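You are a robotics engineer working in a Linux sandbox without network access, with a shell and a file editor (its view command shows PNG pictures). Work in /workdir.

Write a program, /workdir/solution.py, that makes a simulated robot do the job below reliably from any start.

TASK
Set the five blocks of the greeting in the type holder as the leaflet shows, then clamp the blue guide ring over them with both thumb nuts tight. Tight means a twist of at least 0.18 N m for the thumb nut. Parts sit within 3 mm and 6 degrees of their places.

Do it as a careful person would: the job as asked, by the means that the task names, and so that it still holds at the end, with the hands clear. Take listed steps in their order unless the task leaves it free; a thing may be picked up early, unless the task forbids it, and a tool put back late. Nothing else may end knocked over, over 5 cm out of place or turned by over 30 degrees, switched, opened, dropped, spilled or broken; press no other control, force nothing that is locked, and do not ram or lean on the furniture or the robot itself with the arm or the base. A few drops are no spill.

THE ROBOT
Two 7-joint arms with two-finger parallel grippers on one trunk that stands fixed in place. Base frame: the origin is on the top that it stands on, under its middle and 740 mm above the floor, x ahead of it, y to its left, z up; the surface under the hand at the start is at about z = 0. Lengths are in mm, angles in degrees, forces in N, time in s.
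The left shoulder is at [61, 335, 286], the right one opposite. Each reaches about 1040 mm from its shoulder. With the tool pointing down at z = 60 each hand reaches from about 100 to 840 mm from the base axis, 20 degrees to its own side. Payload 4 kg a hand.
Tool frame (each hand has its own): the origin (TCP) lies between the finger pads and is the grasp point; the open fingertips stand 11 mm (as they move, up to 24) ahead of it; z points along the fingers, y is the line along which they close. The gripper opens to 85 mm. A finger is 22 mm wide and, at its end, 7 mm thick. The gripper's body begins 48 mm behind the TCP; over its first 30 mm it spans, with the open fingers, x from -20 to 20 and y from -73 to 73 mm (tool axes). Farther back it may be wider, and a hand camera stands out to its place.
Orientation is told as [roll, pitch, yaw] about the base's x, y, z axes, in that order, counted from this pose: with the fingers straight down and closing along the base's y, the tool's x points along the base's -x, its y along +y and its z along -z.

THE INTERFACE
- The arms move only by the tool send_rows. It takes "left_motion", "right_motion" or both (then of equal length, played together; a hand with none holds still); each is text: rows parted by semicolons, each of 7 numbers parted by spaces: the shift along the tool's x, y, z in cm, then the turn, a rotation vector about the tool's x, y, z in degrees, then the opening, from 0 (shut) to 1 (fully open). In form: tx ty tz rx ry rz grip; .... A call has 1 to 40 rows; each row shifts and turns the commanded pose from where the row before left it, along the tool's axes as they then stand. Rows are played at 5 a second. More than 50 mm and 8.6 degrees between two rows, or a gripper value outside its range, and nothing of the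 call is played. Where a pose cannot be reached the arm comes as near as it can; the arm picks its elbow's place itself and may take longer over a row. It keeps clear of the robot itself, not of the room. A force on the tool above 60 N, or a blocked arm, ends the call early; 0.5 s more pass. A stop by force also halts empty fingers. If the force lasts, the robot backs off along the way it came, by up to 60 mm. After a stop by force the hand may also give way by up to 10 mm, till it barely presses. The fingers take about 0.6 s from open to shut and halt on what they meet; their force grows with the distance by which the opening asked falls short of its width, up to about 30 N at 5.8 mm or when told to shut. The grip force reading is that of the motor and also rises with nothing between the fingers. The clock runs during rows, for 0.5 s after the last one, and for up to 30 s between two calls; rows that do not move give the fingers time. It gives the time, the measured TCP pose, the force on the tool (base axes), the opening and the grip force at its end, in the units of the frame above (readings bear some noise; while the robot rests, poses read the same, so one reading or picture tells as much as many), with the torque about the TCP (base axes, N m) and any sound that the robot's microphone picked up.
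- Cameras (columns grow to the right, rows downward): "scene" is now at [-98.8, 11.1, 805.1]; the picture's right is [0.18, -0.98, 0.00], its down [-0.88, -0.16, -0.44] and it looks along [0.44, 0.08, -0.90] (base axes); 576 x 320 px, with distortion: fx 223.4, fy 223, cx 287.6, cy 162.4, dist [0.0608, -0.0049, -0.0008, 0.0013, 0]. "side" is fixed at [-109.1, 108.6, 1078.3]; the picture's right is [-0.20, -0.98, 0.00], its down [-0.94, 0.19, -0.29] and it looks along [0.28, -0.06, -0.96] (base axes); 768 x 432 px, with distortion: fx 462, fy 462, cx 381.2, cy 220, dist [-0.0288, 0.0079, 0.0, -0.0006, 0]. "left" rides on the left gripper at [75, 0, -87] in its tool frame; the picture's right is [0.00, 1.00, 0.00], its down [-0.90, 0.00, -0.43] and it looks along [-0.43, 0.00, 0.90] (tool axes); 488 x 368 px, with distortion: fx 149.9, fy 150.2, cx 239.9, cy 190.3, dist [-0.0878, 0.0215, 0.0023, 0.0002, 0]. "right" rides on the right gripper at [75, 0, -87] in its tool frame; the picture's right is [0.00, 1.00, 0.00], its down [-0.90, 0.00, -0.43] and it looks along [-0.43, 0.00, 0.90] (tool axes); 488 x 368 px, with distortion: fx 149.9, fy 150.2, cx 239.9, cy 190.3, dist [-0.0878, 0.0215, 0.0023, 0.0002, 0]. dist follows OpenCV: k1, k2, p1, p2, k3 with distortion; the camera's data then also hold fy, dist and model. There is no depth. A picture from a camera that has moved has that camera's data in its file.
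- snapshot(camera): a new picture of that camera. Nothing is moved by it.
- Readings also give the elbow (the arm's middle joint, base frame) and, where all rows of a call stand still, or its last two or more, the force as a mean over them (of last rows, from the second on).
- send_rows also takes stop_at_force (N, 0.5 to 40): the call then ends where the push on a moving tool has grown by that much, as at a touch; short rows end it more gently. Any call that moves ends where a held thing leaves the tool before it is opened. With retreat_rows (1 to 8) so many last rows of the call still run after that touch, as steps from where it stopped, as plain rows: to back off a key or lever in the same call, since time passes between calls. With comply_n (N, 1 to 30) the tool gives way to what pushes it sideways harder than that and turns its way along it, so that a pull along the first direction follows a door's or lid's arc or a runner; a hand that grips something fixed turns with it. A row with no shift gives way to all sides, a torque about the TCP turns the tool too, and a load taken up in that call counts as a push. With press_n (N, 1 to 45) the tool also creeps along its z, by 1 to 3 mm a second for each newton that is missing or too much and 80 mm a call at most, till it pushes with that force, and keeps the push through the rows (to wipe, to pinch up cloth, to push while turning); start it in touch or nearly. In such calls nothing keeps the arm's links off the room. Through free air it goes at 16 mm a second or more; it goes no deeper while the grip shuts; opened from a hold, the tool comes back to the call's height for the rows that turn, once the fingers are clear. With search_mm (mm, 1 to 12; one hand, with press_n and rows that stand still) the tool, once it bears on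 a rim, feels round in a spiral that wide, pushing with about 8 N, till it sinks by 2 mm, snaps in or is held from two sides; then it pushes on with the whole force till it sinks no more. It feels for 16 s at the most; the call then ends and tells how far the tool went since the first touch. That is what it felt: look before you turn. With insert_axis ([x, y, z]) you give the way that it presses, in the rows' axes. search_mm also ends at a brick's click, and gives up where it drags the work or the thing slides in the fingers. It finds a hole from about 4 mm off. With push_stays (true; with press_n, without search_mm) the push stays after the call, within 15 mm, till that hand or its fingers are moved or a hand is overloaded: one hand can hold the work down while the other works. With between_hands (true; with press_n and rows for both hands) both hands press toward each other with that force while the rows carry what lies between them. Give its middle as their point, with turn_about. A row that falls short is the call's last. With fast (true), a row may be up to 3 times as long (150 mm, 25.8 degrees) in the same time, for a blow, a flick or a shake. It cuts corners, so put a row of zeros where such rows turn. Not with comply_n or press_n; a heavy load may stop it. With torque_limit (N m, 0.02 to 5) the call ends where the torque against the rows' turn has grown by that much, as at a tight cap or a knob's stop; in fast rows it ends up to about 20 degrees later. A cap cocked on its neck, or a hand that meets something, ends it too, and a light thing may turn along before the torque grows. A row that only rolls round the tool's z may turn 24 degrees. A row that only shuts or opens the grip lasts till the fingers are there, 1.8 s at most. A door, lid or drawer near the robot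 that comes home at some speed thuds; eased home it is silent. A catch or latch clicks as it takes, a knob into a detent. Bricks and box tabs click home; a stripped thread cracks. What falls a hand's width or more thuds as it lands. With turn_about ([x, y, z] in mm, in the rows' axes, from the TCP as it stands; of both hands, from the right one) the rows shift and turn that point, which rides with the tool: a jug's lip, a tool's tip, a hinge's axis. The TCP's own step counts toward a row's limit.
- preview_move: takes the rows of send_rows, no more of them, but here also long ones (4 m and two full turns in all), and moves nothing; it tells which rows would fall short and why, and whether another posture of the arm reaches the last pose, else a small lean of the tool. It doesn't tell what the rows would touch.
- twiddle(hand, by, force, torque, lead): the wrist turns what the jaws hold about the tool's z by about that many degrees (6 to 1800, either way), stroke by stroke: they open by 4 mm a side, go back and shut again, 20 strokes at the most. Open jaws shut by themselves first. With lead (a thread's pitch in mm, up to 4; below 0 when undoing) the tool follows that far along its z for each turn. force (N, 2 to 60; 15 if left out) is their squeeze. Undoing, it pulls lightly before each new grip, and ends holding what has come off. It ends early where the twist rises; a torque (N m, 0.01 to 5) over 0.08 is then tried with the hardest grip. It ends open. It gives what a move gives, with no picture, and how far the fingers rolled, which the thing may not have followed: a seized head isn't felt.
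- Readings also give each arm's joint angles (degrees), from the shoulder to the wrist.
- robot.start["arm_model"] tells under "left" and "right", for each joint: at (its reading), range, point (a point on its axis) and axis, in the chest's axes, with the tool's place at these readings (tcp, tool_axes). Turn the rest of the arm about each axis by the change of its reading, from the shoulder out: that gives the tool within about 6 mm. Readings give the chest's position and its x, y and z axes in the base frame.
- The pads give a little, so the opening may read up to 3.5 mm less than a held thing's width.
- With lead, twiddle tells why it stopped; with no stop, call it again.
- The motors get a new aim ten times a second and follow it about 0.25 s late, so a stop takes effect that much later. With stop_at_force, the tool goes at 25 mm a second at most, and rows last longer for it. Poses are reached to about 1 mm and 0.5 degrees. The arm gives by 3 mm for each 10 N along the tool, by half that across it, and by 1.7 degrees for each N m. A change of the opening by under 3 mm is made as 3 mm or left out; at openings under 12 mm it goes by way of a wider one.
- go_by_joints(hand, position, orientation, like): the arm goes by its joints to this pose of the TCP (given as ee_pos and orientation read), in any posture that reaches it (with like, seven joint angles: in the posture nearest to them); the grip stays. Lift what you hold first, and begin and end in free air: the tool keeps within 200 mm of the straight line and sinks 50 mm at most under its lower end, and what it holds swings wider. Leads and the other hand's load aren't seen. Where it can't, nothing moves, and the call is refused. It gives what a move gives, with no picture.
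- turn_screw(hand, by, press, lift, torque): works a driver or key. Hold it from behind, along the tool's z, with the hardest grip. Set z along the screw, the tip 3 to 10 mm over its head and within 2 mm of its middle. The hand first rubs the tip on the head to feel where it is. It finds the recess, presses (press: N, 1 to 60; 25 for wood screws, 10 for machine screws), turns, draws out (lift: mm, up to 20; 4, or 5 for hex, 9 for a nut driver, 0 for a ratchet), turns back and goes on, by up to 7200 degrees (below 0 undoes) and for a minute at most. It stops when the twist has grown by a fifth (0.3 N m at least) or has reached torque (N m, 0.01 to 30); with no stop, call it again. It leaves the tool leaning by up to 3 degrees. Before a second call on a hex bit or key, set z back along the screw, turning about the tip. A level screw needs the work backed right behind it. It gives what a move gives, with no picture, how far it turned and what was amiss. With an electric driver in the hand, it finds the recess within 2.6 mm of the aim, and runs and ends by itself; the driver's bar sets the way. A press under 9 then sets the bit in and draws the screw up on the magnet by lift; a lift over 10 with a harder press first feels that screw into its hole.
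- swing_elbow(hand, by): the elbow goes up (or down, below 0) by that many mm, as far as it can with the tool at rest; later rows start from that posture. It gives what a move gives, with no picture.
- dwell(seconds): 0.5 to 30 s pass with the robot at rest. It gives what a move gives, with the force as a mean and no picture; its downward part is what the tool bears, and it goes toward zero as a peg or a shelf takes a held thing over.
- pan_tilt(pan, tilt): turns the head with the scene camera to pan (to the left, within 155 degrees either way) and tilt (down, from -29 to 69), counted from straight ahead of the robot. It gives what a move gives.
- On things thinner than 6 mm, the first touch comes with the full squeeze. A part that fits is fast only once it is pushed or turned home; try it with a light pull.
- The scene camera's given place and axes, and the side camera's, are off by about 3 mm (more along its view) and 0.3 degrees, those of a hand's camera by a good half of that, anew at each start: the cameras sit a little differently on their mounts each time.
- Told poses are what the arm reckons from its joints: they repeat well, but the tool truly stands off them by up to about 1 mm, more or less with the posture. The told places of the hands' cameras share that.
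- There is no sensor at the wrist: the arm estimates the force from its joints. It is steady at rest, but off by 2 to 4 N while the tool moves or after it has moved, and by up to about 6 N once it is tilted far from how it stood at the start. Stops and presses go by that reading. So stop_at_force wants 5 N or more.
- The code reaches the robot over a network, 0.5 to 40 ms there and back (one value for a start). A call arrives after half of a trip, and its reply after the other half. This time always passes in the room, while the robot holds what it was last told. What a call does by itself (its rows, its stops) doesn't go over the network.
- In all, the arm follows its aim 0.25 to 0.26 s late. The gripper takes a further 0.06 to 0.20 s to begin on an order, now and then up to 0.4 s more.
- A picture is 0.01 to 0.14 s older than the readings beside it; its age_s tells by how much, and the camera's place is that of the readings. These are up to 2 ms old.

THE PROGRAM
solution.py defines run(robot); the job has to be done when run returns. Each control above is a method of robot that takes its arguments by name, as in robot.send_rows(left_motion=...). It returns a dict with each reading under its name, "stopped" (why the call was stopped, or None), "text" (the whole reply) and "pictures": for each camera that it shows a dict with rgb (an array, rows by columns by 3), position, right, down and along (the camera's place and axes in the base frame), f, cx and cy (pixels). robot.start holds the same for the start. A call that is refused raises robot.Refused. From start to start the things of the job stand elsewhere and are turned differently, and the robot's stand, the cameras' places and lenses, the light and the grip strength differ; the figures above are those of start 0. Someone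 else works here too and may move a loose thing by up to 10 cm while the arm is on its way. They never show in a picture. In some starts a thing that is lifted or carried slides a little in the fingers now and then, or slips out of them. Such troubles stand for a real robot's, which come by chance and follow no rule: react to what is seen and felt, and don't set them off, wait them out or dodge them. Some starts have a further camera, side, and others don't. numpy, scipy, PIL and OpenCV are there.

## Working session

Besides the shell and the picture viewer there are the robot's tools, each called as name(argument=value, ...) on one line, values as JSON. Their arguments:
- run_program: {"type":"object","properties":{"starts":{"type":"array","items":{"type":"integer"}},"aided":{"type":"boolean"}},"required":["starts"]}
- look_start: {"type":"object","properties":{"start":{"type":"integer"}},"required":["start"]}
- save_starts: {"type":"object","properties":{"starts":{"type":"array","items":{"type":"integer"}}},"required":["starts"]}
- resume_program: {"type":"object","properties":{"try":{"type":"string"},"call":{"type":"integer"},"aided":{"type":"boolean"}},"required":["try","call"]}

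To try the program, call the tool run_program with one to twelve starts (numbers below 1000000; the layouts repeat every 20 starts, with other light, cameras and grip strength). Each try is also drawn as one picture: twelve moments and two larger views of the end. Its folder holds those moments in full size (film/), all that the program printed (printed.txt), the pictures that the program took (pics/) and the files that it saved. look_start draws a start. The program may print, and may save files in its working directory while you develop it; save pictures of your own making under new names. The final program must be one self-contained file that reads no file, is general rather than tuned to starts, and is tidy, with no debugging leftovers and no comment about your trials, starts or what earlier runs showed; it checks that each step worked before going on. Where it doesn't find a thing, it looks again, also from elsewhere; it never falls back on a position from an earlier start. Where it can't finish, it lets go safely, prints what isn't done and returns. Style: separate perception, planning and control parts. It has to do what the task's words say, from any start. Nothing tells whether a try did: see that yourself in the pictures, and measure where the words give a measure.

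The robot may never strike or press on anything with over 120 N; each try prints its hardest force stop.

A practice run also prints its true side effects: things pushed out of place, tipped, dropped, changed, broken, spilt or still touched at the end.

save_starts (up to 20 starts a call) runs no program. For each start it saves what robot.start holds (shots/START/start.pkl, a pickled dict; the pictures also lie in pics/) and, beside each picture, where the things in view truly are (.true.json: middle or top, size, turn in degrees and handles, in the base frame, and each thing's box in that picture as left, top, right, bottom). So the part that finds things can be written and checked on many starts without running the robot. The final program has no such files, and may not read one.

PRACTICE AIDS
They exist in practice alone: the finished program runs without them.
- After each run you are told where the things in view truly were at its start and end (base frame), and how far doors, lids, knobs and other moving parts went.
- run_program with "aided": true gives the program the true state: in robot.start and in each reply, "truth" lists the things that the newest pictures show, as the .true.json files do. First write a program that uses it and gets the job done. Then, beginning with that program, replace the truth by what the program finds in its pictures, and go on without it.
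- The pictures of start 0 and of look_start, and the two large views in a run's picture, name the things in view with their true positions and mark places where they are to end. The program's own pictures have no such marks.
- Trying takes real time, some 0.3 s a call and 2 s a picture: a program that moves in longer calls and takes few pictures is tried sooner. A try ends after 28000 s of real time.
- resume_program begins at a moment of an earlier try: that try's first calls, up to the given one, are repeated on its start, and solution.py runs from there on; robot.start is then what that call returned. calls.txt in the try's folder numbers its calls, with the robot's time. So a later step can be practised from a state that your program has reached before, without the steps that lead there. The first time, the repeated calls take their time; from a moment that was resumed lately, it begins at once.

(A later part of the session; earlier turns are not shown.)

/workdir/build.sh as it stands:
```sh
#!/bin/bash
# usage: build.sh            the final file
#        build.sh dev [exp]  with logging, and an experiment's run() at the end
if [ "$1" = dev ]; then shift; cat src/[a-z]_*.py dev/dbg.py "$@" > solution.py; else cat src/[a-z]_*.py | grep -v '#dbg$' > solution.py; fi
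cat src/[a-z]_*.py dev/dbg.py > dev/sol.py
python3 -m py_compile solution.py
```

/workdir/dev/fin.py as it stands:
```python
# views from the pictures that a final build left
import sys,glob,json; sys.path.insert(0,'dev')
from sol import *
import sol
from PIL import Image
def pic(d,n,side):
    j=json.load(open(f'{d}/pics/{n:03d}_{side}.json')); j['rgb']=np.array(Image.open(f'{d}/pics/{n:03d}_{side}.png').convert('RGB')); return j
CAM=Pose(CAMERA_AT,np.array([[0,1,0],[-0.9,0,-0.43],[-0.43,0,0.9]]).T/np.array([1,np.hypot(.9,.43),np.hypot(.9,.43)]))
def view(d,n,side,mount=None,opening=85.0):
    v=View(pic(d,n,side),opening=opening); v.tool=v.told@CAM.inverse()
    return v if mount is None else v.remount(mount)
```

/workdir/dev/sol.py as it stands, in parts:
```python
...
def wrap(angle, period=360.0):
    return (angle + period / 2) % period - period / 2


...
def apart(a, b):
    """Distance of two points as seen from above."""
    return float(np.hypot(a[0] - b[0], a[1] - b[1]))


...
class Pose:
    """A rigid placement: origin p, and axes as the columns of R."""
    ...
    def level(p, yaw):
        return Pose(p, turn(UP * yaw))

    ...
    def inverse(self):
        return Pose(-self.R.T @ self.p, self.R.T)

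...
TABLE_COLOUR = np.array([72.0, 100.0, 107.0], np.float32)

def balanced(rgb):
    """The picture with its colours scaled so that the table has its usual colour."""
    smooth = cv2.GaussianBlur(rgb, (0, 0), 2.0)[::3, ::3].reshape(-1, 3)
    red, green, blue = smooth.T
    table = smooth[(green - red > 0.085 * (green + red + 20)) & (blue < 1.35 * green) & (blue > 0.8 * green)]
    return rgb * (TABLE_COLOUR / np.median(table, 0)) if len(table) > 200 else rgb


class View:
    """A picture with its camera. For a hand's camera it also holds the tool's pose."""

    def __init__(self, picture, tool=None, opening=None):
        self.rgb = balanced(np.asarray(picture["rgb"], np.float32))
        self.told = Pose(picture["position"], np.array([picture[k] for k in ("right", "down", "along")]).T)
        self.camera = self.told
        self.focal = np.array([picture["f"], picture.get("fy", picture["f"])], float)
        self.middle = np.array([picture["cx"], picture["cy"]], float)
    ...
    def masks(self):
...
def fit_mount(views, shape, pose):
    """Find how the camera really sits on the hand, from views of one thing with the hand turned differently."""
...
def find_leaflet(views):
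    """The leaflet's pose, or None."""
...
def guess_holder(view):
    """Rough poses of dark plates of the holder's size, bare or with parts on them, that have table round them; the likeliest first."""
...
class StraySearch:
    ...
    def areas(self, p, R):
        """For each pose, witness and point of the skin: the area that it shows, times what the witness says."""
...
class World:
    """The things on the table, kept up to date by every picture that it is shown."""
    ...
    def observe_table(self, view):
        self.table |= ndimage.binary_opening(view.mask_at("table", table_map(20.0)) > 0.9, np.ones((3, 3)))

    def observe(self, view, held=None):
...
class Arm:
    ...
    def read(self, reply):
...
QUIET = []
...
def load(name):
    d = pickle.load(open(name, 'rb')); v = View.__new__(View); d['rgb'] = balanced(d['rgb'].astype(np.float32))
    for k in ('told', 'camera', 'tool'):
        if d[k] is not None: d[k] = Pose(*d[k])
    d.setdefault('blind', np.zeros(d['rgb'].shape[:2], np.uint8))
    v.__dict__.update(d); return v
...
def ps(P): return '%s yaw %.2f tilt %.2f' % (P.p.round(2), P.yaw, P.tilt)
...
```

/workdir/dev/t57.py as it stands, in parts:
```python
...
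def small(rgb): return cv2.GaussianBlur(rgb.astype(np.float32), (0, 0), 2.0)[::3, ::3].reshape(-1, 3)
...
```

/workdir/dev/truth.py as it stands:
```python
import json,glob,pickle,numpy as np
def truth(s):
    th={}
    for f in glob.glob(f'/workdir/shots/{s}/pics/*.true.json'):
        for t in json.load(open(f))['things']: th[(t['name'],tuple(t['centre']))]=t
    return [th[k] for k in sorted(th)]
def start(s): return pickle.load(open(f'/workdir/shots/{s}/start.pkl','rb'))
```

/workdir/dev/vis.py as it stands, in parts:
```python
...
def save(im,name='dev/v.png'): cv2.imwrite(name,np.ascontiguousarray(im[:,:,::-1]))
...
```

View /tmp/s60.png

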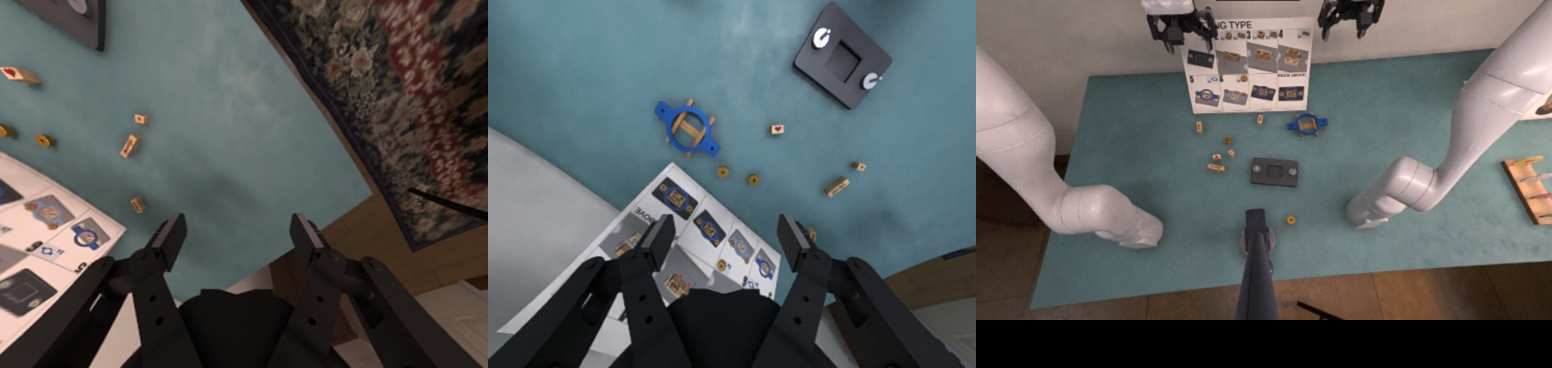

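```bash
cd /workdir; cat > dev/t58.py <<'E'
import sys; sys.path.insert(0,'dev')
from fin import *
import pickle
data=[(f,s.astype(np.float32)) for f,s in pickle.load(open('/tmp/small.pkl','rb'))]
def sel(s):
    red, green, blue = s.T
    return (green - red > 0.085 * (green + red + 20)) & (blue < 1.35 * green) & (blue > 0.8 * green)
def old(s):
    t=s[sel(s)]; return np.median(t,0) if len(t)>200 else None
def new(s,top=80,bound=1.5):
    red, green, blue = s.T
    teal = (green - red) / (green + red + 20) - (blue > bound * green)
    colour = np.median(s[teal >= np.percentile(teal, top)], 0)
    for _ in range(2):
        t = s[sel(s * (TABLE_COLOUR / colour) * (colour[1] / TABLE_COLOUR[1]))]
        colour = np.median(t, 0) if len(t) else colour
    return colour
ring=[(((s[:,2]>1.28*s[:,1]+3)&(s[:,2]>1.5*s[:,0]+8)).mean(),f) for f,s in data]
print('most blue',[(round(a,3),f) for a,f in sorted(ring)[-3:]])
def chroma(c): return np.log(c[[0,2]]/c[1])
for top in (80,85):
    dif=[]
    for f,s in data:
        o=old(s)
        if o is not None and 'start60' not in f: n=new(s,top); dif.append((np.abs(chroma(n)-chroma(o)).max(),abs(np.log(n[1]/o[1])),f))
    dif.sort(); print(top,'chroma diff pct',np.percentile([d[0] for d in dif],[50,90,99,100]).round(3),'gain diff',np.percentile([d[1] for d in dif],[50,90,99,100]).round(3)); print([(round(a,3),round(b,3),f) for a,b,f in dif[-4:]])
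    rng=np.random.default_rng(0)
    for gain in ((1.3,1,.9),(1.45,1,.8),(.75,1,1.1),(.75,1,1.25),(1,1,.8),(1,1,1.25),(1.25,1,1.25),(.8,1,.8)):
        g=np.array(gain,np.float32); e=[]
        for f,s in data[::2]:
            e.append((np.abs(chroma(new(np.minimum(s*g,255),top)/g)-chroma(new(s,top))).max(),f))
        e.sort(); print('  ',gain,np.percentile([x[0] for x in e],[50,99,100]).round(3),'bad',sum(x[0]>0.05 for x in e),e[-1][1])
for f,s in data:
    if f in('shots/19/pics/000_left.png','runs/044_start60/pics/000_right.png'): print(f,new(s))
E
OMP_NUM_THREADS=1 python3 dev/t58.py
```

```text
most blue [(np.float64(0.076), 'runs/039_start45/pics/153_left.png'), (np.float64(0.082), 'runs/044_start51/pics/273_left.png'), (np.float64(0.107), 'runs/044_start51/pics/290_left.png')]
80 chroma diff pct [0.   0.   0.02 0.03] gain diff [0.   0.01 0.04 0.16]
[(np.float32(0.029), np.float32(0.128), 'runs/039_start49/pics/011_right.png'), (np.float32(0.03), np.float32(0.08), 'runs/039_start49/pics/023_right.png'), (np.float32(0.03), np.float32(0.108), 'runs/039_start49/pics/078_right.png'), (np.float32(0.032), np.float32(0.16), 'shots/1002/pics/000_scene.png')]
   (1.3, 1, 0.9) [0.   0.01 0.05] bad 1 runs/034_start41/pics/531_left.png
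   (1.45, 1, 0.8) [0.   0.02 0.09] bad 1 runs/034_start41/pics/531_left.png
   (0.75, 1, 1.1) [0. 0. 0.] bad 0 runs/039_start53/pics/331_left.png
   (0.75, 1, 1.25) [0.   0.   0.01] bad 0 runs/039_start53/pics/331_left.png
   (1, 1, 0.8) [0. 0. 0.] bad 0 shots/1022/pics/000_scene.png
   (1, 1, 1.25) [0.   0.   0.01] bad 0 runs/039_start53/pics/331_left.png
   (1.25, 1, 1.25) [0.   0.01 0.01] bad 0 runs/039_start53/pics/331_left.png
   (0.8, 1, 0.8) [0. 0. 0.] bad 0 runs/039_start53/pics/185_left.png
85 chroma diff pct [0.   0.   0.02 0.03] gain diff [0.   0.01 0.05 0.16]
[(np.float32(0.026), np.float32(0.062), 'runs/039_start47/pics/358_left.png'), (np.float32(0.03), np.float32(0.08), 'runs/039_start49/pics/023_right.png'), (np.float32(0.031), np.float32(0.105), 'runs/039_start49/pics/078_right.png'), (np.float32(0.032), np.float32(0.16), 'shots/1002/pics/000_scene.png')]
   (1.3, 1, 0.9) [0.   0.01 0.05] bad 1 runs/034_start41/pics/531_left.png
   (1.45, 1, 0.8) [0.   0.02 0.09] bad 1 runs/034_start41/pics/531_left.png
   (0.75, 1, 1.1) [0. 0. 0.] bad 0 runs/039_start53/pics/331_left.png
   (0.75, 1, 1.25) [0.   0.   0.01] bad 0 runs/039_start53/pics/331_left.png
   (1, 1, 0.8) [0. 0. 0.] bad 0 runs/039_start49/pics/199_right.png
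   (1, 1, 1.25) [0.   0.   0.01] bad 0 runs/039_start53/pics/331_left.png
   (1.25, 1, 1.25) [0.   0.01 0.01] bad 0 runs/039_start53/pics/331_left.png
   (0.8, 1, 0.8) [0. 0. 0.] bad 0 runs/039_start49/pics/199_right.png
shots/19/pics/000_left.png [ 98.06 112.91 112.19]
runs/044_start60/pics/000_right.png [89.69 99.12 96.62]
```

```bash
cd /workdir; python3 - <<'E'
p='src/b_view.py'; s=open(p).read()
i=s.index('def balanced(rgb):'); j=s.index('class View:')
s=s[:i]+'''def balanced(rgb):
    """The picture with its colours scaled so that the table has its usual colour.
    Whatever the camera's cast, the table is the most teal of the large areas."""
    smooth = cv2.GaussianBlur(rgb, (0, 0), 2.0)[::3, ::3].reshape(-1, 3)
    red, green, blue = smooth.T
    teal = (green - red) / (green + red + 20) - (blue > 1.5 * green)
    colour = np.median(smooth[teal >= np.percentile(teal, 82)], 0) + 0.01
    for _ in range(2):
        red, green, blue = (smooth * (TABLE_COLOUR / colour) * (colour[1] / TABLE_COLOUR[1])).T
        table = smooth[(green - red > 0.085 * (green + red + 20)) & (blue < 1.35 * green) & (blue > 0.8 * green)]
        colour = np.median(table, 0) if len(table) > 200 else colour
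    return rgb * (TABLE_COLOUR / colour)


'''+s[j:]
open(p,'w').write(s)
E
./build.sh; cat > dev/t59.py <<'E'
import sys; sys.path.insert(0,'dev')
from fin import *
import sol
sol.QUIET.append(1)
d='runs/044_start60'
start=[View(pic(d,0,n)) for n in ('scene','side','left','right')]
w=World(find_leaflet(start)); print('leaflet',ps(w.leaflet))
for v in start: w.observe_table(v)
for n,s in ((6,'scene'),(7,'side')): w.observe(View(pic(d,n,s)))
vs=[view(d,n,'right') for n in (13,79,178)]
mount,fit=fit_mount(vs,holder_shape,Pose.level((253,108,0),-79)); print(mount,ps(fit.pose),fit.share,fit.count)
for n in (13,16,20,23,26,30,34,37,40,44,47,50,54,58,61,64,68):
    w.observe(view(d,n,'right',mount))
    print(n,'missing',w.missing)
for t in w.things: print(t.kind,ps(t.pose),t.view is not None,round(t.sureness,2))
ims=[np.clip(view(d,n,'right').rgb,0,255).astype(np.uint8) for n in (13,23,34)]
Image.fromarray(np.hstack(ims)).save('/tmp/s60.png')
E
python3 dev/t59.py
```

```text
leaflet [482.  -23.9   0. ] yaw -87.00 tilt 0.00
[ 0.41  0.31 -0.5  -0.03 -0.03  0.  ] [253.6  108.33  -0.03] yaw -78.86 tilt 0.12 0.9297658862876255 556
13 missing ['a', 'have', 'day', 'lovely', 'ring', 'nut', 'nut']
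16 missing ['a', 'have', 'day', 'lovely', 'ring', 'nut', 'nut']
20 missing ['a', 'have', 'lovely', 'ring', 'nut']
23 missing ['a', 'have', 'lovely', 'ring']
26 missing ['a', 'have', 'lovely', 'ring']
30 missing ['a', 'have', 'lovely']
34 missing ['lovely']
37 missing []
40 missing []
44 missing []
47 missing []
50 missing []
54 missing []
58 missing []
61 missing []
64 missing []
68 missing []
holder [253.04 108.48   0.47] yaw 101.07 tilt 0.06 True 0.0
heart [263.23 259.75  11.48] yaw -33.62 tilt 0.01 True 2.44
day [405.34 108.82  11.49] yaw 158.09 tilt 0.02 True 1.19
nut [391.6   19.41   7.47] yaw 0.00 tilt 0.00 True 0.0
nut [425.07 -50.19   7.5 ] yaw 0.00 tilt 0.00 True 0.0
ring [ 267.44 -140.61   18.  ] yaw 78.81 tilt 0.00 True 0.0
rest [ 267.44 -140.61    0.  ] yaw 78.81 tilt 0.00 False 0.0
a [102.58 132.47  11.5 ] yaw 145.68 tilt 0.00 True 0.68
have [85.07 13.22 11.51] yaw 115.55 tilt 0.00 True 1.17
lovely [202.41 253.92  11.54] yaw -97.64 tilt 0.00 True 1.52
```

View /tmp/s60.png

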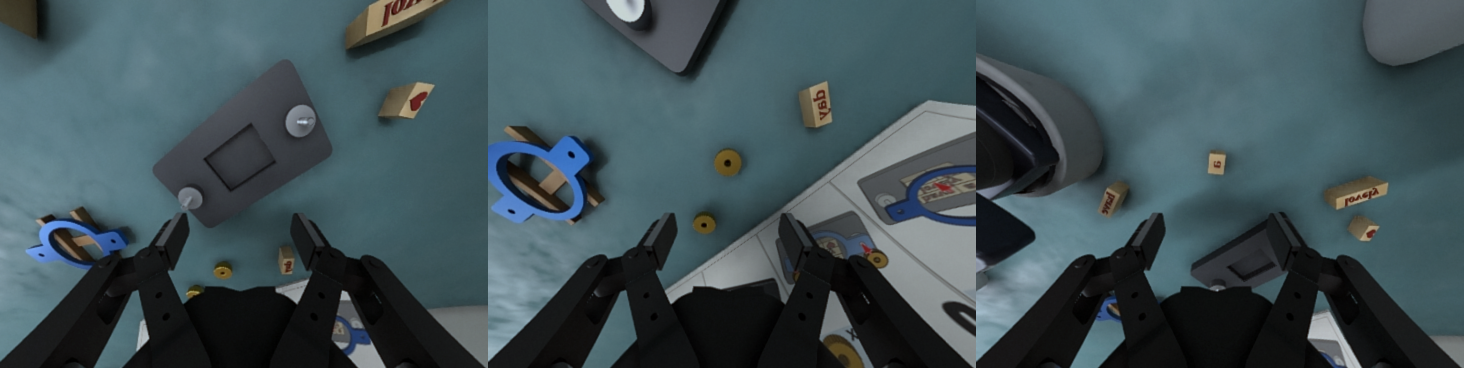

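save_starts(starts=[2000,2001,2002,2003,2004,2005,2006,2007,2008,2009,2010,2011,2012,2013,2014,2015,2016,2017,2018,2019])

```text
shots/2000: start.pkl, pics/000_scene.true.json, pics/000_right.true.json, pics/000_left.true.json, pics/000_side.true.json
shots/2001: start.pkl, pics/000_scene.true.json, pics/000_right.true.json, pics/000_left.true.json, pics/000_side.true.json
shots/2002: start.pkl, pics/000_scene.true.json, pics/000_right.true.json, pics/000_left.true.json, pics/000_side.true.json
shots/2003: start.pkl, pics/000_scene.true.json, pics/000_right.true.json, pics/000_left.true.json, pics/000_side.true.json
shots/2004: start.pkl, pics/000_scene.true.json, pics/000_right.true.json, pics/000_left.true.json, pics/000_side.true.json
shots/2005: start.pkl, pics/000_scene.true.json, pics/000_right.true.json, pics/000_left.true.json, pics/000_side.true.json
shots/2006: start.pkl, pics/000_scene.true.json, pics/000_right.true.json, pics/000_left.true.json, pics/000_side.true.json
shots/2007: start.pkl, pics/000_scene.true.json, pics/000_right.true.json, pics/000_left.true.json, pics/000_side.true.json
shots/2008: start.pkl, pics/000_scene.true.json, pics/000_right.true.json, pics/000_left.true.json, pics/000_side.true.json
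shots/2009: start.pkl, pics/000_scene.true.json, pics/000_right.true.json, pics/000_left.true.json, pics/000_side.true.json
shots/2010: start.pkl, pics/000_scene.true.json, pics/000_right.true.json, pics/000_left.true.json, pics/000_side.true.json
shots/2011: start.pkl, pics/000_scene.true.json, pics/000_right.true.json, pics/000_left.true.json, pics/000_side.true.json
shots/2012: start.pkl, pics/000_scene.true.json, pics/000_right.true.json, pics/000_left.true.json, pics/000_side.true.json
shots/2013: start.pkl, pics/000_scene.true.json, pics/000_right.true.json, pics/000_left.true.json, pics/000_side.true.json
shots/2014: start.pkl, pics/000_scene.true.json, pics/000_right.true.json, pics/000_left.true.json, pics/000_side.true.json
shots/2015: start.pkl, pics/000_scene.true.json, pics/000_right.true.json, pics/000_left.true.json, pics/000_side.true.json
shots/2016: start.pkl, pics/000_scene.true.json, pics/000_right.true.json, pics/000_left.true.json, pics/000_side.true.json
shots/2017: start.pkl, pics/000_scene.true.json, pics/000_right.true.json, pics/000_left.true.json, pics/000_side.true.json
shots/2018: start.pkl, pics/000_scene.true.json, pics/000_right.true.json, pics/000_left.true.json, pics/000_side.true.json
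shots/2019: start.pkl, pics/000_scene.true.json, pics/000_right.true.json, pics/000_left.true.json, pics/000_side.true.json
```

save_starts(starts=[2020,2021,2022,2023,2024,2025,2026,2027,2028,2029,2030,2031,2032,2033,2034,2035,2036,2037,2038,2039])

```text
shots/2020: start.pkl, pics/000_scene.true.json, pics/000_right.true.json, pics/000_left.true.json, pics/000_side.true.json
shots/2021: start.pkl, pics/000_scene.true.json, pics/000_right.true.json, pics/000_left.true.json, pics/000_side.true.json
shots/2022: start.pkl, pics/000_scene.true.json, pics/000_right.true.json, pics/000_left.true.json, pics/000_side.true.json
shots/2023: start.pkl, pics/000_scene.true.json, pics/000_right.true.json, pics/000_left.true.json, pics/000_side.true.json
shots/2024: start.pkl, pics/000_scene.true.json, pics/000_right.true.json, pics/000_left.true.json, pics/000_side.true.json
shots/2025: start.pkl, pics/000_scene.true.json, pics/000_right.true.json, pics/000_left.true.json, pics/000_side.true.json
shots/2026: start.pkl, pics/000_scene.true.json, pics/000_right.true.json, pics/000_left.true.json, pics/000_side.true.json
shots/2027: start.pkl, pics/000_scene.true.json, pics/000_right.true.json, pics/000_left.true.json, pics/000_side.true.json
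shots/2028: start.pkl, pics/000_scene.true.json, pics/000_right.true.json, pics/000_left.true.json, pics/000_side.true.json
shots/2029: start.pkl, pics/000_scene.true.json, pics/000_right.true.json, pics/000_left.true.json, pics/000_side.true.json
shots/2030: start.pkl, pics/000_scene.true.json, pics/000_right.true.json, pics/000_left.true.json, pics/000_side.true.json
shots/2031: start.pkl, pics/000_scene.true.json, pics/000_right.true.json, pics/000_left.true.json, pics/000_side.true.json
shots/2032: start.pkl, pics/000_scene.true.json, pics/000_right.true.json, pics/000_left.true.json, pics/000_side.true.json
shots/2033: start.pkl, pics/000_scene.true.json, pics/000_right.true.json, pics/000_left.true.json, pics/000_side.true.json
shots/2034: start.pkl, pics/000_scene.true.json, pics/000_right.true.json, pics/000_left.true.json, pics/000_side.true.json
shots/2035: start.pkl, pics/000_scene.true.json, pics/000_right.true.json, pics/000_left.true.json, pics/000_side.true.json
shots/2036: start.pkl, pics/000_scene.true.json, pics/000_right.true.json, pics/000_left.true.json, pics/000_side.true.json
shots/2037: start.pkl, pics/000_scene.true.json, pics/000_right.true.json, pics/000_left.true.json, pics/000_side.true.json
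shots/2038: start.pkl, pics/000_scene.true.json, pics/000_right.true.json, pics/000_left.true.json, pics/000_side.true.json
shots/2039: start.pkl, pics/000_scene.true.json, pics/000_right.true.json, pics/000_left.true.json, pics/000_side.true.json
```

```bash
cd /workdir; cat > dev/t60.py <<'E'
import sys; sys.path.insert(0,'dev')
from fin import *
from truth import truth,start
import sol,os
sol.QUIET.append(1)
rows=[]
for s in sorted(map(int,os.listdir('shots')))[int(sys.argv[1])::2]:
    S=start(s); T=truth(s)
    views={c:View(p) for c,p in S['pictures'].items()}
    L=[Pose.level(t['centre'],t['yaw'])@Pose([0,-96.5,-133]) for t in T if 'leaflet' in t['name']][0]
    f=find_leaflet(list(views.values()))
    out='%4d leaf %s'%(s,'NONE' if f is None else (L.inverse()(f.p)[:2].round().tolist(),round(wrap(f.yaw-L.yaw))))
    H=[t['centre'] for t in T if 'holder' in t['name']][0]
    out+=' holder %d'%sum(any(apart(g.p,H)<15 and sc>1.33 for g,sc in guess_holder(v)) for v in views.values())
    for c,v in views.items():
        raw=np.asarray(S['pictures'][c]['rgb'],np.float32); m=ndimage.binary_erosion(v.masks['table']>0,iterations=4)
        col=np.median(raw[m],0); g=raw[...,1]
        noise=np.median(np.abs(g-cv2.GaussianBlur(g,(0,0),1.0))[m])/col[1]*100
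        a,b=(np.hypot(*np.gradient(cv2.GaussianBlur(g,(0,0),k))) for k in (0.01,1.5)); e=b>np.percentile(b,99)
        sharp=np.percentile(a[e],80)/np.percentile(b[e],80)
        out+=' | %s g%3.0f r%.2f b%.2f n%.1f s%.2f'%(c[:2],col[1],col[0]/col[1],col[2]/col[1],noise,sharp)
    print(out,flush=True)
E
(OMP_NUM_THREADS=1 python3 dev/t60.py 0 > /tmp/o0.txt 2>&1 &); OMP_NUM_THREADS=1 python3 dev/t60.py 1 > /tmp/o1.txt 2>&1; sleep 8; sort -n /tmp/o0.txt /tmp/o1.txt
```

```text
   0 leaf ([2.0, 4.0], 2) holder 3 | sc g 98 r0.72 b1.08 n1.0 s2.13 | ri g121 r0.73 b1.10 n0.9 s2.02 | le g 88 r0.78 b1.03 n0.6 s2.46 | si g105 r0.73 b1.06 n1.1 s2.27
   1 leaf ([-0.0, 1.0], 0) holder 4 | sc g 95 r0.73 b1.01 n0.5 s2.18 | ri g 93 r0.74 b0.99 n0.7 s2.13 | le g110 r0.72 b1.03 n0.6 s2.10 | si g 93 r0.75 b0.97 n0.7 s2.02
   2 leaf ([4.0, 4.0], 1) holder 2 | sc g 98 r0.73 b1.02 n0.4 s2.21 | ri g100 r0.78 b0.98 n1.0 s2.04 | le g109 r0.78 b0.99 n0.5 s2.03 | si g102 r0.74 b1.05 n0.7 s2.35
   3 leaf ([3.0, 3.0], 0) holder 3 | sc g101 r0.76 b1.06 n1.0 s1.94 | ri g136 r0.71 b1.15 n0.3 s1.64 | le g108 r0.71 b1.07 n0.5 s1.85 | si g 99 r0.70 b1.11 n0.9 s2.01
   4 leaf ([3.0, 4.0], -1) holder 4 | sc g 88 r0.76 b0.99 n0.7 s2.20 | ri g100 r0.79 b1.00 n0.8 s2.17 | le g111 r0.69 b1.06 n0.4 s2.22 | si g115 r0.76 b1.02 n0.4 s1.77
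   5 leaf ([4.0, 5.0], 0) holder 4 | sc g101 r0.73 b1.09 n0.6 s2.17 | ri g104 r0.72 b1.12 n0.9 s2.11 | le g113 r0.72 b1.14 n1.1 s2.01 | si g 85 r0.71 b1.16 n1.1 s2.09
   6 leaf ([3.0, 12.0], 2) holder 4 | sc g125 r0.78 b0.98 n0.6 s2.33 | ri g143 r0.77 b0.99 n0.3 s2.38 | le g157 r0.78 b1.00 n0.3 s1.95 | si g118 r0.76 b1.01 n0.9 s2.36
   7 leaf ([4.0, 2.0], 0) holder 4 | sc g129 r0.71 b1.08 n0.6 s1.87 | ri g100 r0.69 b1.14 n0.4 s1.88 | le g140 r0.72 b1.10 n0.6 s2.21 | si g 98 r0.68 b1.16 n0.7 s2.28
   8 leaf ([1.0, 6.0], 0) holder 4 | sc g124 r0.77 b1.04 n0.4 s2.24 | ri g125 r0.79 b1.03 n0.7 s1.64 | le g131 r0.81 b1.02 n0.6 s1.71 | si g 98 r0.74 b1.03 n1.0 s2.22
   9 leaf ([-1.0, 2.0], 0) holder 4 | sc g103 r0.70 b1.18 n0.9 s2.26 | ri g133 r0.68 b1.20 n0.4 s2.28 | le g138 r0.69 b1.17 n0.5 s1.85 | si g 96 r0.71 b1.16 n0.8 s2.11
  10 leaf ([3.0, 3.0], 0) holder 4 | sc g107 r0.71 b1.09 n0.6 s2.32 | ri g107 r0.72 b1.11 n0.7 s2.06 | le g123 r0.74 b1.07 n0.7 s1.85 | si g 96 r0.74 b1.08 n0.5 s2.04
  11 leaf ([4.0, 4.0], -1) holder 4 | sc g154 r0.73 b1.06 n0.3 s2.34 | ri g 98 r0.76 b1.05 n0.5 s2.35 | le g145 r0.78 b1.03 n0.3 s1.95 | si g103 r0.79 b1.06 n1.1 s2.44
  12 leaf ([-1.0, 11.0], -1) holder 4 | sc g136 r0.75 b1.05 n0.5 s2.06 | ri g127 r0.77 b1.04 n0.5 s2.22 | le g151 r0.77 b1.03 n0.4 s1.95 | si g124 r0.75 b1.06 n0.9 s2.24
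  13 leaf ([-7.0, 4.0], -1) holder 4 | sc g113 r0.70 b1.14 n0.4 s2.32 | ri g112 r0.70 b1.16 n0.3 s1.70 | le g136 r0.68 b1.12 n0.8 s2.07 | si g106 r0.71 b1.14 n0.4 s2.13
  14 leaf ([2.0, 2.0], 1) holder 2 | sc g 99 r0.76 b1.07 n0.6 s2.38 | ri g148 r0.75 b1.07 n0.8 s2.23 | le g101 r0.78 b1.05 n0.9 s2.14 | si g115 r0.76 b1.07 n0.5 s2.51
  15 leaf ([-4.0, 5.0], -1) holder 4 | sc g111 r0.71 b1.11 n0.5 s1.85 | ri g 90 r0.72 b1.08 n0.9 s2.29 | le g124 r0.72 b1.08 n0.3 s1.91 | si g100 r0.74 b1.07 n0.9 s2.32
  16 leaf ([3.0, 6.0], 0) holder 2 | sc g109 r0.75 b1.11 n0.5 s2.16 | ri g101 r0.73 b1.09 n1.2 s1.92 | le g129 r0.76 b1.08 n0.5 s1.94 | si g103 r0.80 b1.09 n0.8 s2.16
  17 leaf ([2.0, 5.0], -1) holder 4 | sc g102 r0.75 b1.07 n0.5 s2.06 | ri g 95 r0.73 b1.09 n1.1 s1.81 | le g131 r0.73 b1.09 n0.4 s1.65 | si g103 r0.80 b1.06 n0.5 s2.59
  18 leaf ([-2.0, 5.0], 0) holder 4 | sc g 97 r0.74 b1.08 n1.1 s1.91 | ri g129 r0.74 b1.09 n0.6 s1.65 | le g122 r0.79 b1.06 n0.4 s2.14 | si g110 r0.75 b1.09 n0.5 s2.29
  19 leaf ([1.0, 0.0], -1) holder 3 | sc g100 r0.75 b1.11 n0.6 s1.93 | ri g127 r0.74 b1.10 n0.4 s1.94 | le g114 r0.87 b0.99 n0.3 s1.94 | si g 94 r0.72 b1.13 n0.5 s2.00
  38 leaf ([-1.0, 5.0], 0) holder 2 | sc g101 r0.72 b1.07 n0.6 s2.28 | ri g114 r0.75 b1.08 n0.3 s2.23 | le g106 r0.75 b1.08 n0.3 s2.13 | si g145 r0.68 b1.13 n0.5 s1.87
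1000 leaf ([-2.0, -1.0], 0) holder 3 | sc g 86 r0.76 b1.08 n0.7 s2.15 | ri g103 r0.77 b1.07 n0.4 s2.06 | le g 64 r0.72 b1.11 n0.9 s1.80 | si g 91 r0.75 b1.11 n0.5 s2.41
1002 leaf ([-0.0, 4.0], 0) holder 4 | sc g106 r0.84 b1.01 n0.7 s1.95 | ri g118 r0.75 b1.10 n0.4 s2.00 | le g106 r0.77 b1.07 n0.5 s2.33 | si g 84 r0.76 b1.07 n0.5 s2.06
1006 leaf ([-1.0, 8.0], 0) holder 4 | sc g 96 r0.76 b1.08 n0.7 s2.00 | ri g118 r0.80 b1.04 n0.3 s1.60 | le g111 r0.73 b1.08 n0.4 s1.65 | si g101 r0.72 b1.08 n0.5 s2.23
1013 leaf ([1.0, 4.0], 0) holder 3 | sc g 97 r0.74 b1.05 n1.2 s2.36 | ri g 98 r0.76 b1.04 n0.6 s1.90 | le g112 r0.74 b1.07 n0.9 s1.97 | si g114 r0.75 b1.07 n0.6 s2.22
1014 leaf ([6.0, -1.0], 1) holder 3 | sc g125 r0.74 b1.06 n0.4 s2.56 | ri g137 r0.69 b1.09 n0.8 s2.17 | le g121 r0.73 b1.07 n0.7 s2.23 | si g127 r0.71 b1.11 n0.6 s1.84
1018 leaf ([7.0, 3.0], 2) holder 2 | sc g114 r0.70 b1.18 n0.7 s2.02 | ri g125 r0.72 b1.13 n0.3 s2.03 | le g137 r0.69 b1.18 n0.6 s2.05 | si g114 r0.69 b1.17 n0.7 s1.90
1022 leaf ([-0.0, 0.0], 1) holder 2 | sc g117 r0.71 b1.06 n0.7 s1.98 | ri g117 r0.76 b1.03 n0.8 s1.80 | le g103 r0.72 b1.11 n0.4 s1.79 | si g 98 r0.69 b1.11 n0.5 s1.99
1026 leaf ([-1.0, 2.0], 1) holder 2 | sc g108 r0.74 b1.10 n0.5 s2.17 | ri g101 r0.74 b1.10 n0.9 s1.57 | le g100 r0.72 b1.09 n0.5 s2.31 | si g107 r0.74 b1.09 n1.1 s2.48
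1033 leaf ([-7.0, 4.0], -1) holder 4 | sc g103 r0.70 b1.16 n0.9 s2.45 | ri g107 r0.70 b1.19 n0.5 s1.70 | le g 99 r0.69 b1.16 n0.6 s2.39 | si g 91 r0.67 b1.18 n0.9 s2.46
1034 leaf ([4.0, 13.0], 1) holder 2 | sc g117 r0.73 b1.07 n0.8 s2.01 | ri g137 r0.70 b1.12 n0.4 s2.05 | le g100 r0.76 b1.07 n0.6 s2.26 | si g110 r0.66 b1.14 n0.9 s2.32
1038 leaf ([-1.0, 5.0], 0) holder 4 | sc g101 r0.71 b1.10 n0.7 s2.26 | ri g103 r0.72 b1.09 n0.9 s2.47 | le g145 r0.74 b1.11 n0.4 s1.84 | si g101 r0.67 b1.12 n0.5 s2.28
1053 leaf ([-1.0, 6.0], 0) holder 4 | sc g137 r0.78 b1.05 n0.5 s2.38 | ri g107 r0.78 b1.05 n0.9 s1.70 | le g129 r0.79 b1.04 n0.4 s2.24 | si g105 r0.81 b1.02 n0.7 s1.95
1058 leaf ([-0.0, 3.0], 0) holder 2 | sc g 96 r0.74 b1.05 n0.5 s1.95 | ri g129 r0.74 b1.08 n0.9 s2.28 | le g128 r0.71 b1.06 n0.7 s1.99 | si g114 r0.73 b1.04 n0.4 s2.33
1078 leaf ([-1.0, 11.0], 1) holder 3 | sc g130 r0.75 b1.08 n0.8 s2.44 | ri g125 r0.76 b1.12 n0.9 s1.99 | le g142 r0.77 b1.05 n0.3 s1.86 | si g128 r0.77 b1.07 n0.7 s2.23
1098 leaf ([-2.0, 3.0], 0) holder 3 | sc g 93 r0.76 b1.03 n0.8 s1.91 | ri g106 r0.70 b1.07 n0.6 s2.18 | le g103 r0.75 b1.02 n0.9 s2.44 | si g100 r0.75 b1.01 n0.9 s2.54
1118 leaf ([3.0, 8.0], 1) holder 2 | sc g105 r0.72 b1.08 n0.8 s2.37 | ri g102 r0.70 b1.14 n0.4 s1.98 | le g114 r0.75 b1.09 n0.9 s1.83 | si g102 r0.74 b1.09 n0.9 s2.11
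2000 leaf ([-9.0, 8.0], 0) holder 3 | sc g100 r0.73 b1.06 n0.7 s2.42 | ri g105 r0.75 b1.03 n0.4 s2.04 | le g101 r0.78 b1.02 n0.7 s1.93 | si g 97 r0.71 b1.07 n0.5 s2.34
2001 leaf ([1.0, 1.0], 0) holder 4 | sc g 96 r0.71 b1.07 n0.4 s2.00 | ri g112 r0.72 b1.06 n0.4 s1.91 | le g101 r0.72 b1.06 n0.9 s1.96 | si g 90 r0.72 b1.09 n0.5 s2.23
2002 leaf ([4.0, 6.0], 2) holder 3 | sc g119 r0.72 b1.16 n1.0 s2.25 | ri g127 r0.72 b1.17 n0.4 s2.41 | le g120 r0.72 b1.17 n1.0 s1.86 | si g107 r0.68 b1.18 n0.5 s2.46
2003 leaf ([3.0, 3.0], 0) holder 4 | sc g102 r0.74 b1.06 n0.6 s2.31 | ri g111 r0.71 b1.08 n1.1 s2.04 | le g113 r0.74 b1.04 n0.5 s1.79 | si g 87 r0.75 b1.03 n1.0 s2.42
2004 leaf ([1.0, 2.0], -1) holder 4 | sc g115 r0.70 b1.10 n0.6 s2.23 | ri g 90 r0.71 b1.09 n1.0 s1.77 | le g115 r0.71 b1.09 n0.4 s1.97 | si g 98 r0.73 b1.07 n1.2 s2.19
2005 leaf ([0.0, -2.0], -1) holder 4 | sc g119 r0.72 b1.06 n0.7 s2.22 | ri g143 r0.72 b1.10 n0.7 s2.08 | le g128 r0.73 b1.07 n0.7 s1.73 | si g116 r0.75 b1.07 n0.8 s2.02
2006 leaf ([3.0, 4.0], 2) holder 4 | sc g 96 r0.73 b1.12 n0.7 s2.15 | ri g114 r0.78 b1.09 n0.4 s1.95 | le g115 r0.78 b1.07 n0.7 s1.84 | si g 96 r0.80 b1.04 n0.5 s2.24
2007 leaf ([-1.0, 4.0], 0) holder 4 | sc g129 r0.74 b1.08 n0.7 s2.28 | ri g103 r0.73 b1.08 n0.8 s1.85 | le g126 r0.67 b1.14 n0.6 s2.42 | si g 92 r0.77 b1.07 n0.8 s2.54
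2008 leaf ([3.0, 2.0], -1) holder 4 | sc g116 r0.73 b1.08 n0.4 s2.18 | ri g112 r0.74 b1.07 n0.4 s2.05 | le g108 r0.73 b1.06 n1.1 s1.72 | si g 81 r0.73 b1.06 n0.8 s2.37
2009 leaf ([7.0, 1.0], 0) holder 3 | sc g100 r0.75 b1.04 n0.9 s2.39 | ri g 98 r0.77 b1.05 n1.3 s2.24 | le g110 r0.75 b1.05 n0.4 s2.14 | si g 79 r0.73 b1.05 n0.7 s2.59
2010 leaf ([6.0, -3.0], -1) holder 4 | sc g125 r0.77 b1.03 n0.5 s2.24 | ri g106 r0.72 b1.07 n1.2 s2.29 | le g123 r0.74 b1.07 n0.4 s2.31 | si g102 r0.72 b1.07 n1.2 s2.24
2011 leaf ([0.0, 4.0], 0) holder 4 | sc g138 r0.70 b1.16 n0.7 s1.99 | ri g 93 r0.72 b1.16 n0.5 s2.03 | le g123 r0.72 b1.13 n0.4 s2.01 | si g115 r0.73 b1.17 n0.7 s1.97
2012 leaf ([5.0, 5.0], 0) holder 4 | sc g146 r0.73 b1.03 n0.3 s1.92 | ri g148 r0.74 b1.05 n0.3 s2.00 | le g158 r0.73 b1.06 n0.6 s2.30 | si g116 r0.73 b1.04 n0.4 s2.19
2013 leaf ([-1.0, 12.0], 1) holder 4 | sc g117 r0.72 b1.04 n0.5 s2.00 | ri g103 r0.75 b1.04 n0.7 s1.84 | le g132 r0.75 b1.03 n0.5 s1.60 | si g 97 r0.74 b1.01 n0.7 s1.93
2014 leaf ([6.0, 3.0], 2) holder 2 | sc g106 r0.78 b1.06 n1.2 s2.16 | ri g165 r0.74 b1.10 n0.5 s2.41 | le g115 r0.74 b1.12 n0.7 s1.68 | si g107 r0.74 b1.09 n0.4 s1.98
2015 leaf ([4.0, 1.0], 1) holder 4 | sc g101 r0.70 b1.13 n0.4 s2.31 | ri g106 r0.73 b1.08 n1.1 s2.17 | le g102 r0.72 b1.10 n1.2 s1.78 | si g100 r0.72 b1.07 n0.4 s2.37
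2016 leaf ([2.0, 7.0], -1) holder 3 | sc g126 r0.76 b1.05 n1.0 s2.26 | ri g104 r0.77 b1.06 n0.7 s1.87 | le g127 r0.72 b1.09 n0.9 s1.85 | si g100 r0.75 b1.09 n1.2 s2.50
2017 leaf ([-2.0, 5.0], -2) holder 4 | sc g112 r0.71 b1.06 n0.4 s2.17 | ri g113 r0.70 b1.06 n0.6 s1.95 | le g121 r0.80 b1.00 n0.5 s1.76 | si g112 r0.73 b1.04 n0.5 s2.31
2018 leaf ([-0.0, 3.0], 0) holder 2 | sc g106 r0.72 b1.06 n0.5 s2.06 | ri g 97 r0.71 b1.09 n1.2 s1.69 | le g127 r0.73 b1.07 n0.4 s1.91 | si g102 r0.73 b1.07 n0.4 s2.11
2019 leaf ([5.0, 5.0], 1) holder 4 | sc g122 r0.72 b1.09 n0.5 s2.20 | ri g125 r0.73 b1.08 n0.8 s1.60 | le g124 r0.74 b1.08 n0.4 s1.87 | si g104 r0.71 b1.07 n1.1 s2.35
2020 leaf ([-2.0, 5.0], 0) holder 4 | sc g109 r0.70 b1.11 n0.9 s2.36 | ri g128 r0.73 b1.09 n0.4 s1.78 | le g127 r0.71 b1.13 n0.9 s2.26 | si g118 r0.72 b1.11 n1.0 s2.52
2021 leaf ([1.0, -1.0], 0) holder 4 | sc g102 r0.75 b0.98 n0.7 s2.22 | ri g110 r0.75 b0.99 n0.5 s1.99 | le g106 r0.74 b1.04 n1.0 s1.83 | si g109 r0.72 b1.05 n0.4 s2.48
2022 leaf ([-0.0, 4.0], 0) holder 3 | sc g103 r0.73 b1.08 n0.4 s2.12 | ri g116 r0.74 b1.10 n0.5 s2.19 | le g109 r0.76 b1.06 n0.4 s2.28 | si g105 r0.74 b1.07 n1.2 s2.00
2023 leaf ([-3.0, 2.0], 0) holder 4 | sc g 98 r0.69 b1.07 n0.7 s2.22 | ri g 81 r0.72 b1.09 n1.2 s1.94 | le g118 r0.72 b1.03 n0.3 s1.88 | si g101 r0.71 b1.08 n0.4 s2.18
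2024 leaf ([-1.0, 2.0], 0) holder 4 | sc g112 r0.72 b1.06 n0.8 s1.97 | ri g 90 r0.71 b1.08 n0.8 s2.13 | le g108 r0.73 b1.06 n0.4 s1.61 | si g 87 r0.76 b1.06 n1.0 s1.99
2025 leaf ([-1.0, 3.0], -1) holder 4 | sc g 98 r0.76 b1.07 n0.7 s2.16 | ri g 95 r0.75 b1.12 n1.2 s2.23 | le g103 r0.72 b1.13 n0.6 s1.86 | si g101 r0.77 b1.09 n1.2 s1.92
2026 leaf ([-5.0, 7.0], 0) holder 4 | sc g101 r0.75 b1.07 n0.4 s2.23 | ri g111 r0.76 b1.08 n0.9 s2.29 | le g106 r0.75 b1.07 n0.9 s1.61 | si g104 r0.78 b1.07 n0.9 s2.17
2027 leaf ([1.0, 1.0], 1) holder 4 | sc g119 r0.79 b1.06 n0.4 s1.88 | ri g118 r0.76 b1.08 n0.4 s1.69 | le g121 r0.75 b1.08 n0.6 s2.02 | si g101 r0.78 b1.09 n0.6 s2.12
2028 leaf ([4.0, 2.0], 1) holder 4 | sc g118 r0.76 b1.04 n0.5 s1.98 | ri g123 r0.72 b1.07 n0.4 s1.64 | le g141 r0.73 b1.03 n0.4 s1.96 | si g122 r0.76 b1.07 n0.8 s1.92
2029 leaf ([-1.0, 1.0], 0) holder 4 | sc g103 r0.67 b1.15 n1.0 s2.11 | ri g108 r0.69 b1.11 n0.7 s2.51 | le g119 r0.69 b1.14 n0.6 s2.32 | si g 76 r0.70 b1.12 n1.1 s2.54
2030 leaf ([3.0, 3.0], 0) holder 4 | sc g112 r0.73 b1.06 n0.4 s1.97 | ri g113 r0.70 b1.12 n0.9 s1.98 | le g115 r0.70 b1.10 n0.6 s1.91 | si g102 r0.75 b1.06 n0.4 s1.74
2031 leaf ([-10.0, 5.0], -3) holder 4 | sc g122 r0.70 b1.14 n0.4 s1.92 | ri g142 r0.74 b1.11 n0.5 s1.99 | le g133 r0.71 b1.10 n0.7 s1.90 | si g120 r0.72 b1.15 n0.8 s2.05
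2032 leaf ([1.0, 1.0], 0) holder 4 | sc g184 r0.71 b1.10 n0.4 s2.18 | ri g110 r0.72 b1.11 n0.6 s2.13 | le g144 r0.69 b1.12 n0.5 s1.74 | si g122 r0.66 b1.16 n0.5 s2.45
2033 leaf ([-5.0, 3.0], -1) holder 4 | sc g107 r0.74 b1.07 n0.5 s2.29 | ri g118 r0.69 b1.09 n0.8 s2.22 | le g122 r0.76 b1.07 n0.4 s1.71 | si g115 r0.69 b1.09 n1.0 s2.08
2034 leaf ([1.0, 9.0], 0) holder 3 | sc g116 r0.74 b1.07 n0.6 s2.42 | ri g130 r0.73 b1.02 n0.6 s1.83 | le g113 r0.75 b1.08 n0.8 s1.59 | si g124 r0.75 b1.06 n0.8 s1.88
2035 leaf ([2.0, 4.0], 0) holder 4 | sc g120 r0.75 b1.02 n0.7 s1.98 | ri g131 r0.71 b1.08 n0.3 s2.00 | le g122 r0.72 b1.06 n0.3 s2.09 | si g118 r0.75 b1.04 n1.1 s2.41
2036 leaf ([1.0, 0.0], -2) holder 3 | sc g139 r0.74 b1.09 n0.5 s2.44 | ri g123 r0.63 b1.20 n0.9 s1.80 | le g141 r0.72 b1.09 n0.3 s2.37 | si g127 r0.71 b1.12 n0.4 s2.12
2037 leaf ([4.0, 7.0], 0) holder 4 | sc g123 r0.74 b1.07 n0.4 s1.93 | ri g104 r0.77 b1.04 n0.4 s1.73 | le g111 r0.75 b1.09 n1.0 s1.93 | si g102 r0.81 b1.02 n0.6 s2.52
2038 leaf ([-1.0, 7.0], 0) holder 3 | sc g105 r0.77 b1.08 n0.8 s2.22 | ri g107 r0.79 b1.05 n0.7 s1.67 | le g116 r0.81 b1.03 n0.4 s1.84 | si g 95 r0.77 b1.04 n0.5 s2.00
2039 leaf ([1.0, 5.0], 0) holder 3 | sc g 90 r0.74 b1.04 n0.5 s2.08 | ri g 84 r0.73 b1.05 n0.5 s2.43 | le g106 r0.69 b1.11 n0.9 s2.19 | si g 78 r0.74 b1.06 n0.7 s2.19
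```

```bash
cd /workdir && ./build.sh && cp solution.py backup/solution_045.py && cp -r src backup/src_045 && python -c "import ast;ast.parse(open('solution.py').read());print('ok')" && wc solution.py && diff <(cat backup/solution_044.py) solution.py
```

```text
ok
  3214  19109 158434 solution.py
231c231,232
<     """The picture with its colours scaled so that the table has its usual colour."""
---
>     """The picture with its colours scaled so that the table has its usual colour.
>     Whatever the camera's cast, the table is the most teal of the large areas."""
234,235c235,241
<     table = smooth[(green - red > 0.085 * (green + red + 20)) & (blue < 1.35 * green) & (blue > 0.8 * green)]
<     return rgb * (TABLE_COLOUR / np.median(table, 0)) if len(table) > 200 else rgb
---
>     teal = (green - red) / (green + red + 20) - (blue > 1.5 * green)
>     colour = np.median(smooth[teal >= np.percentile(teal, 82)], 0) + 0.01
>     for _ in range(2):
>         red, green, blue = (smooth * (TABLE_COLOUR / colour) * (colour[1] / TABLE_COLOUR[1])).T
>         table = smooth[(green - red > 0.085 * (green + red + 20)) & (blue < 1.35 * green) & (blue > 0.8 * green)]
>         colour = np.median(table, 0) if len(table) > 200 else colour
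>     return rgb * (TABLE_COLOUR / colour)
```

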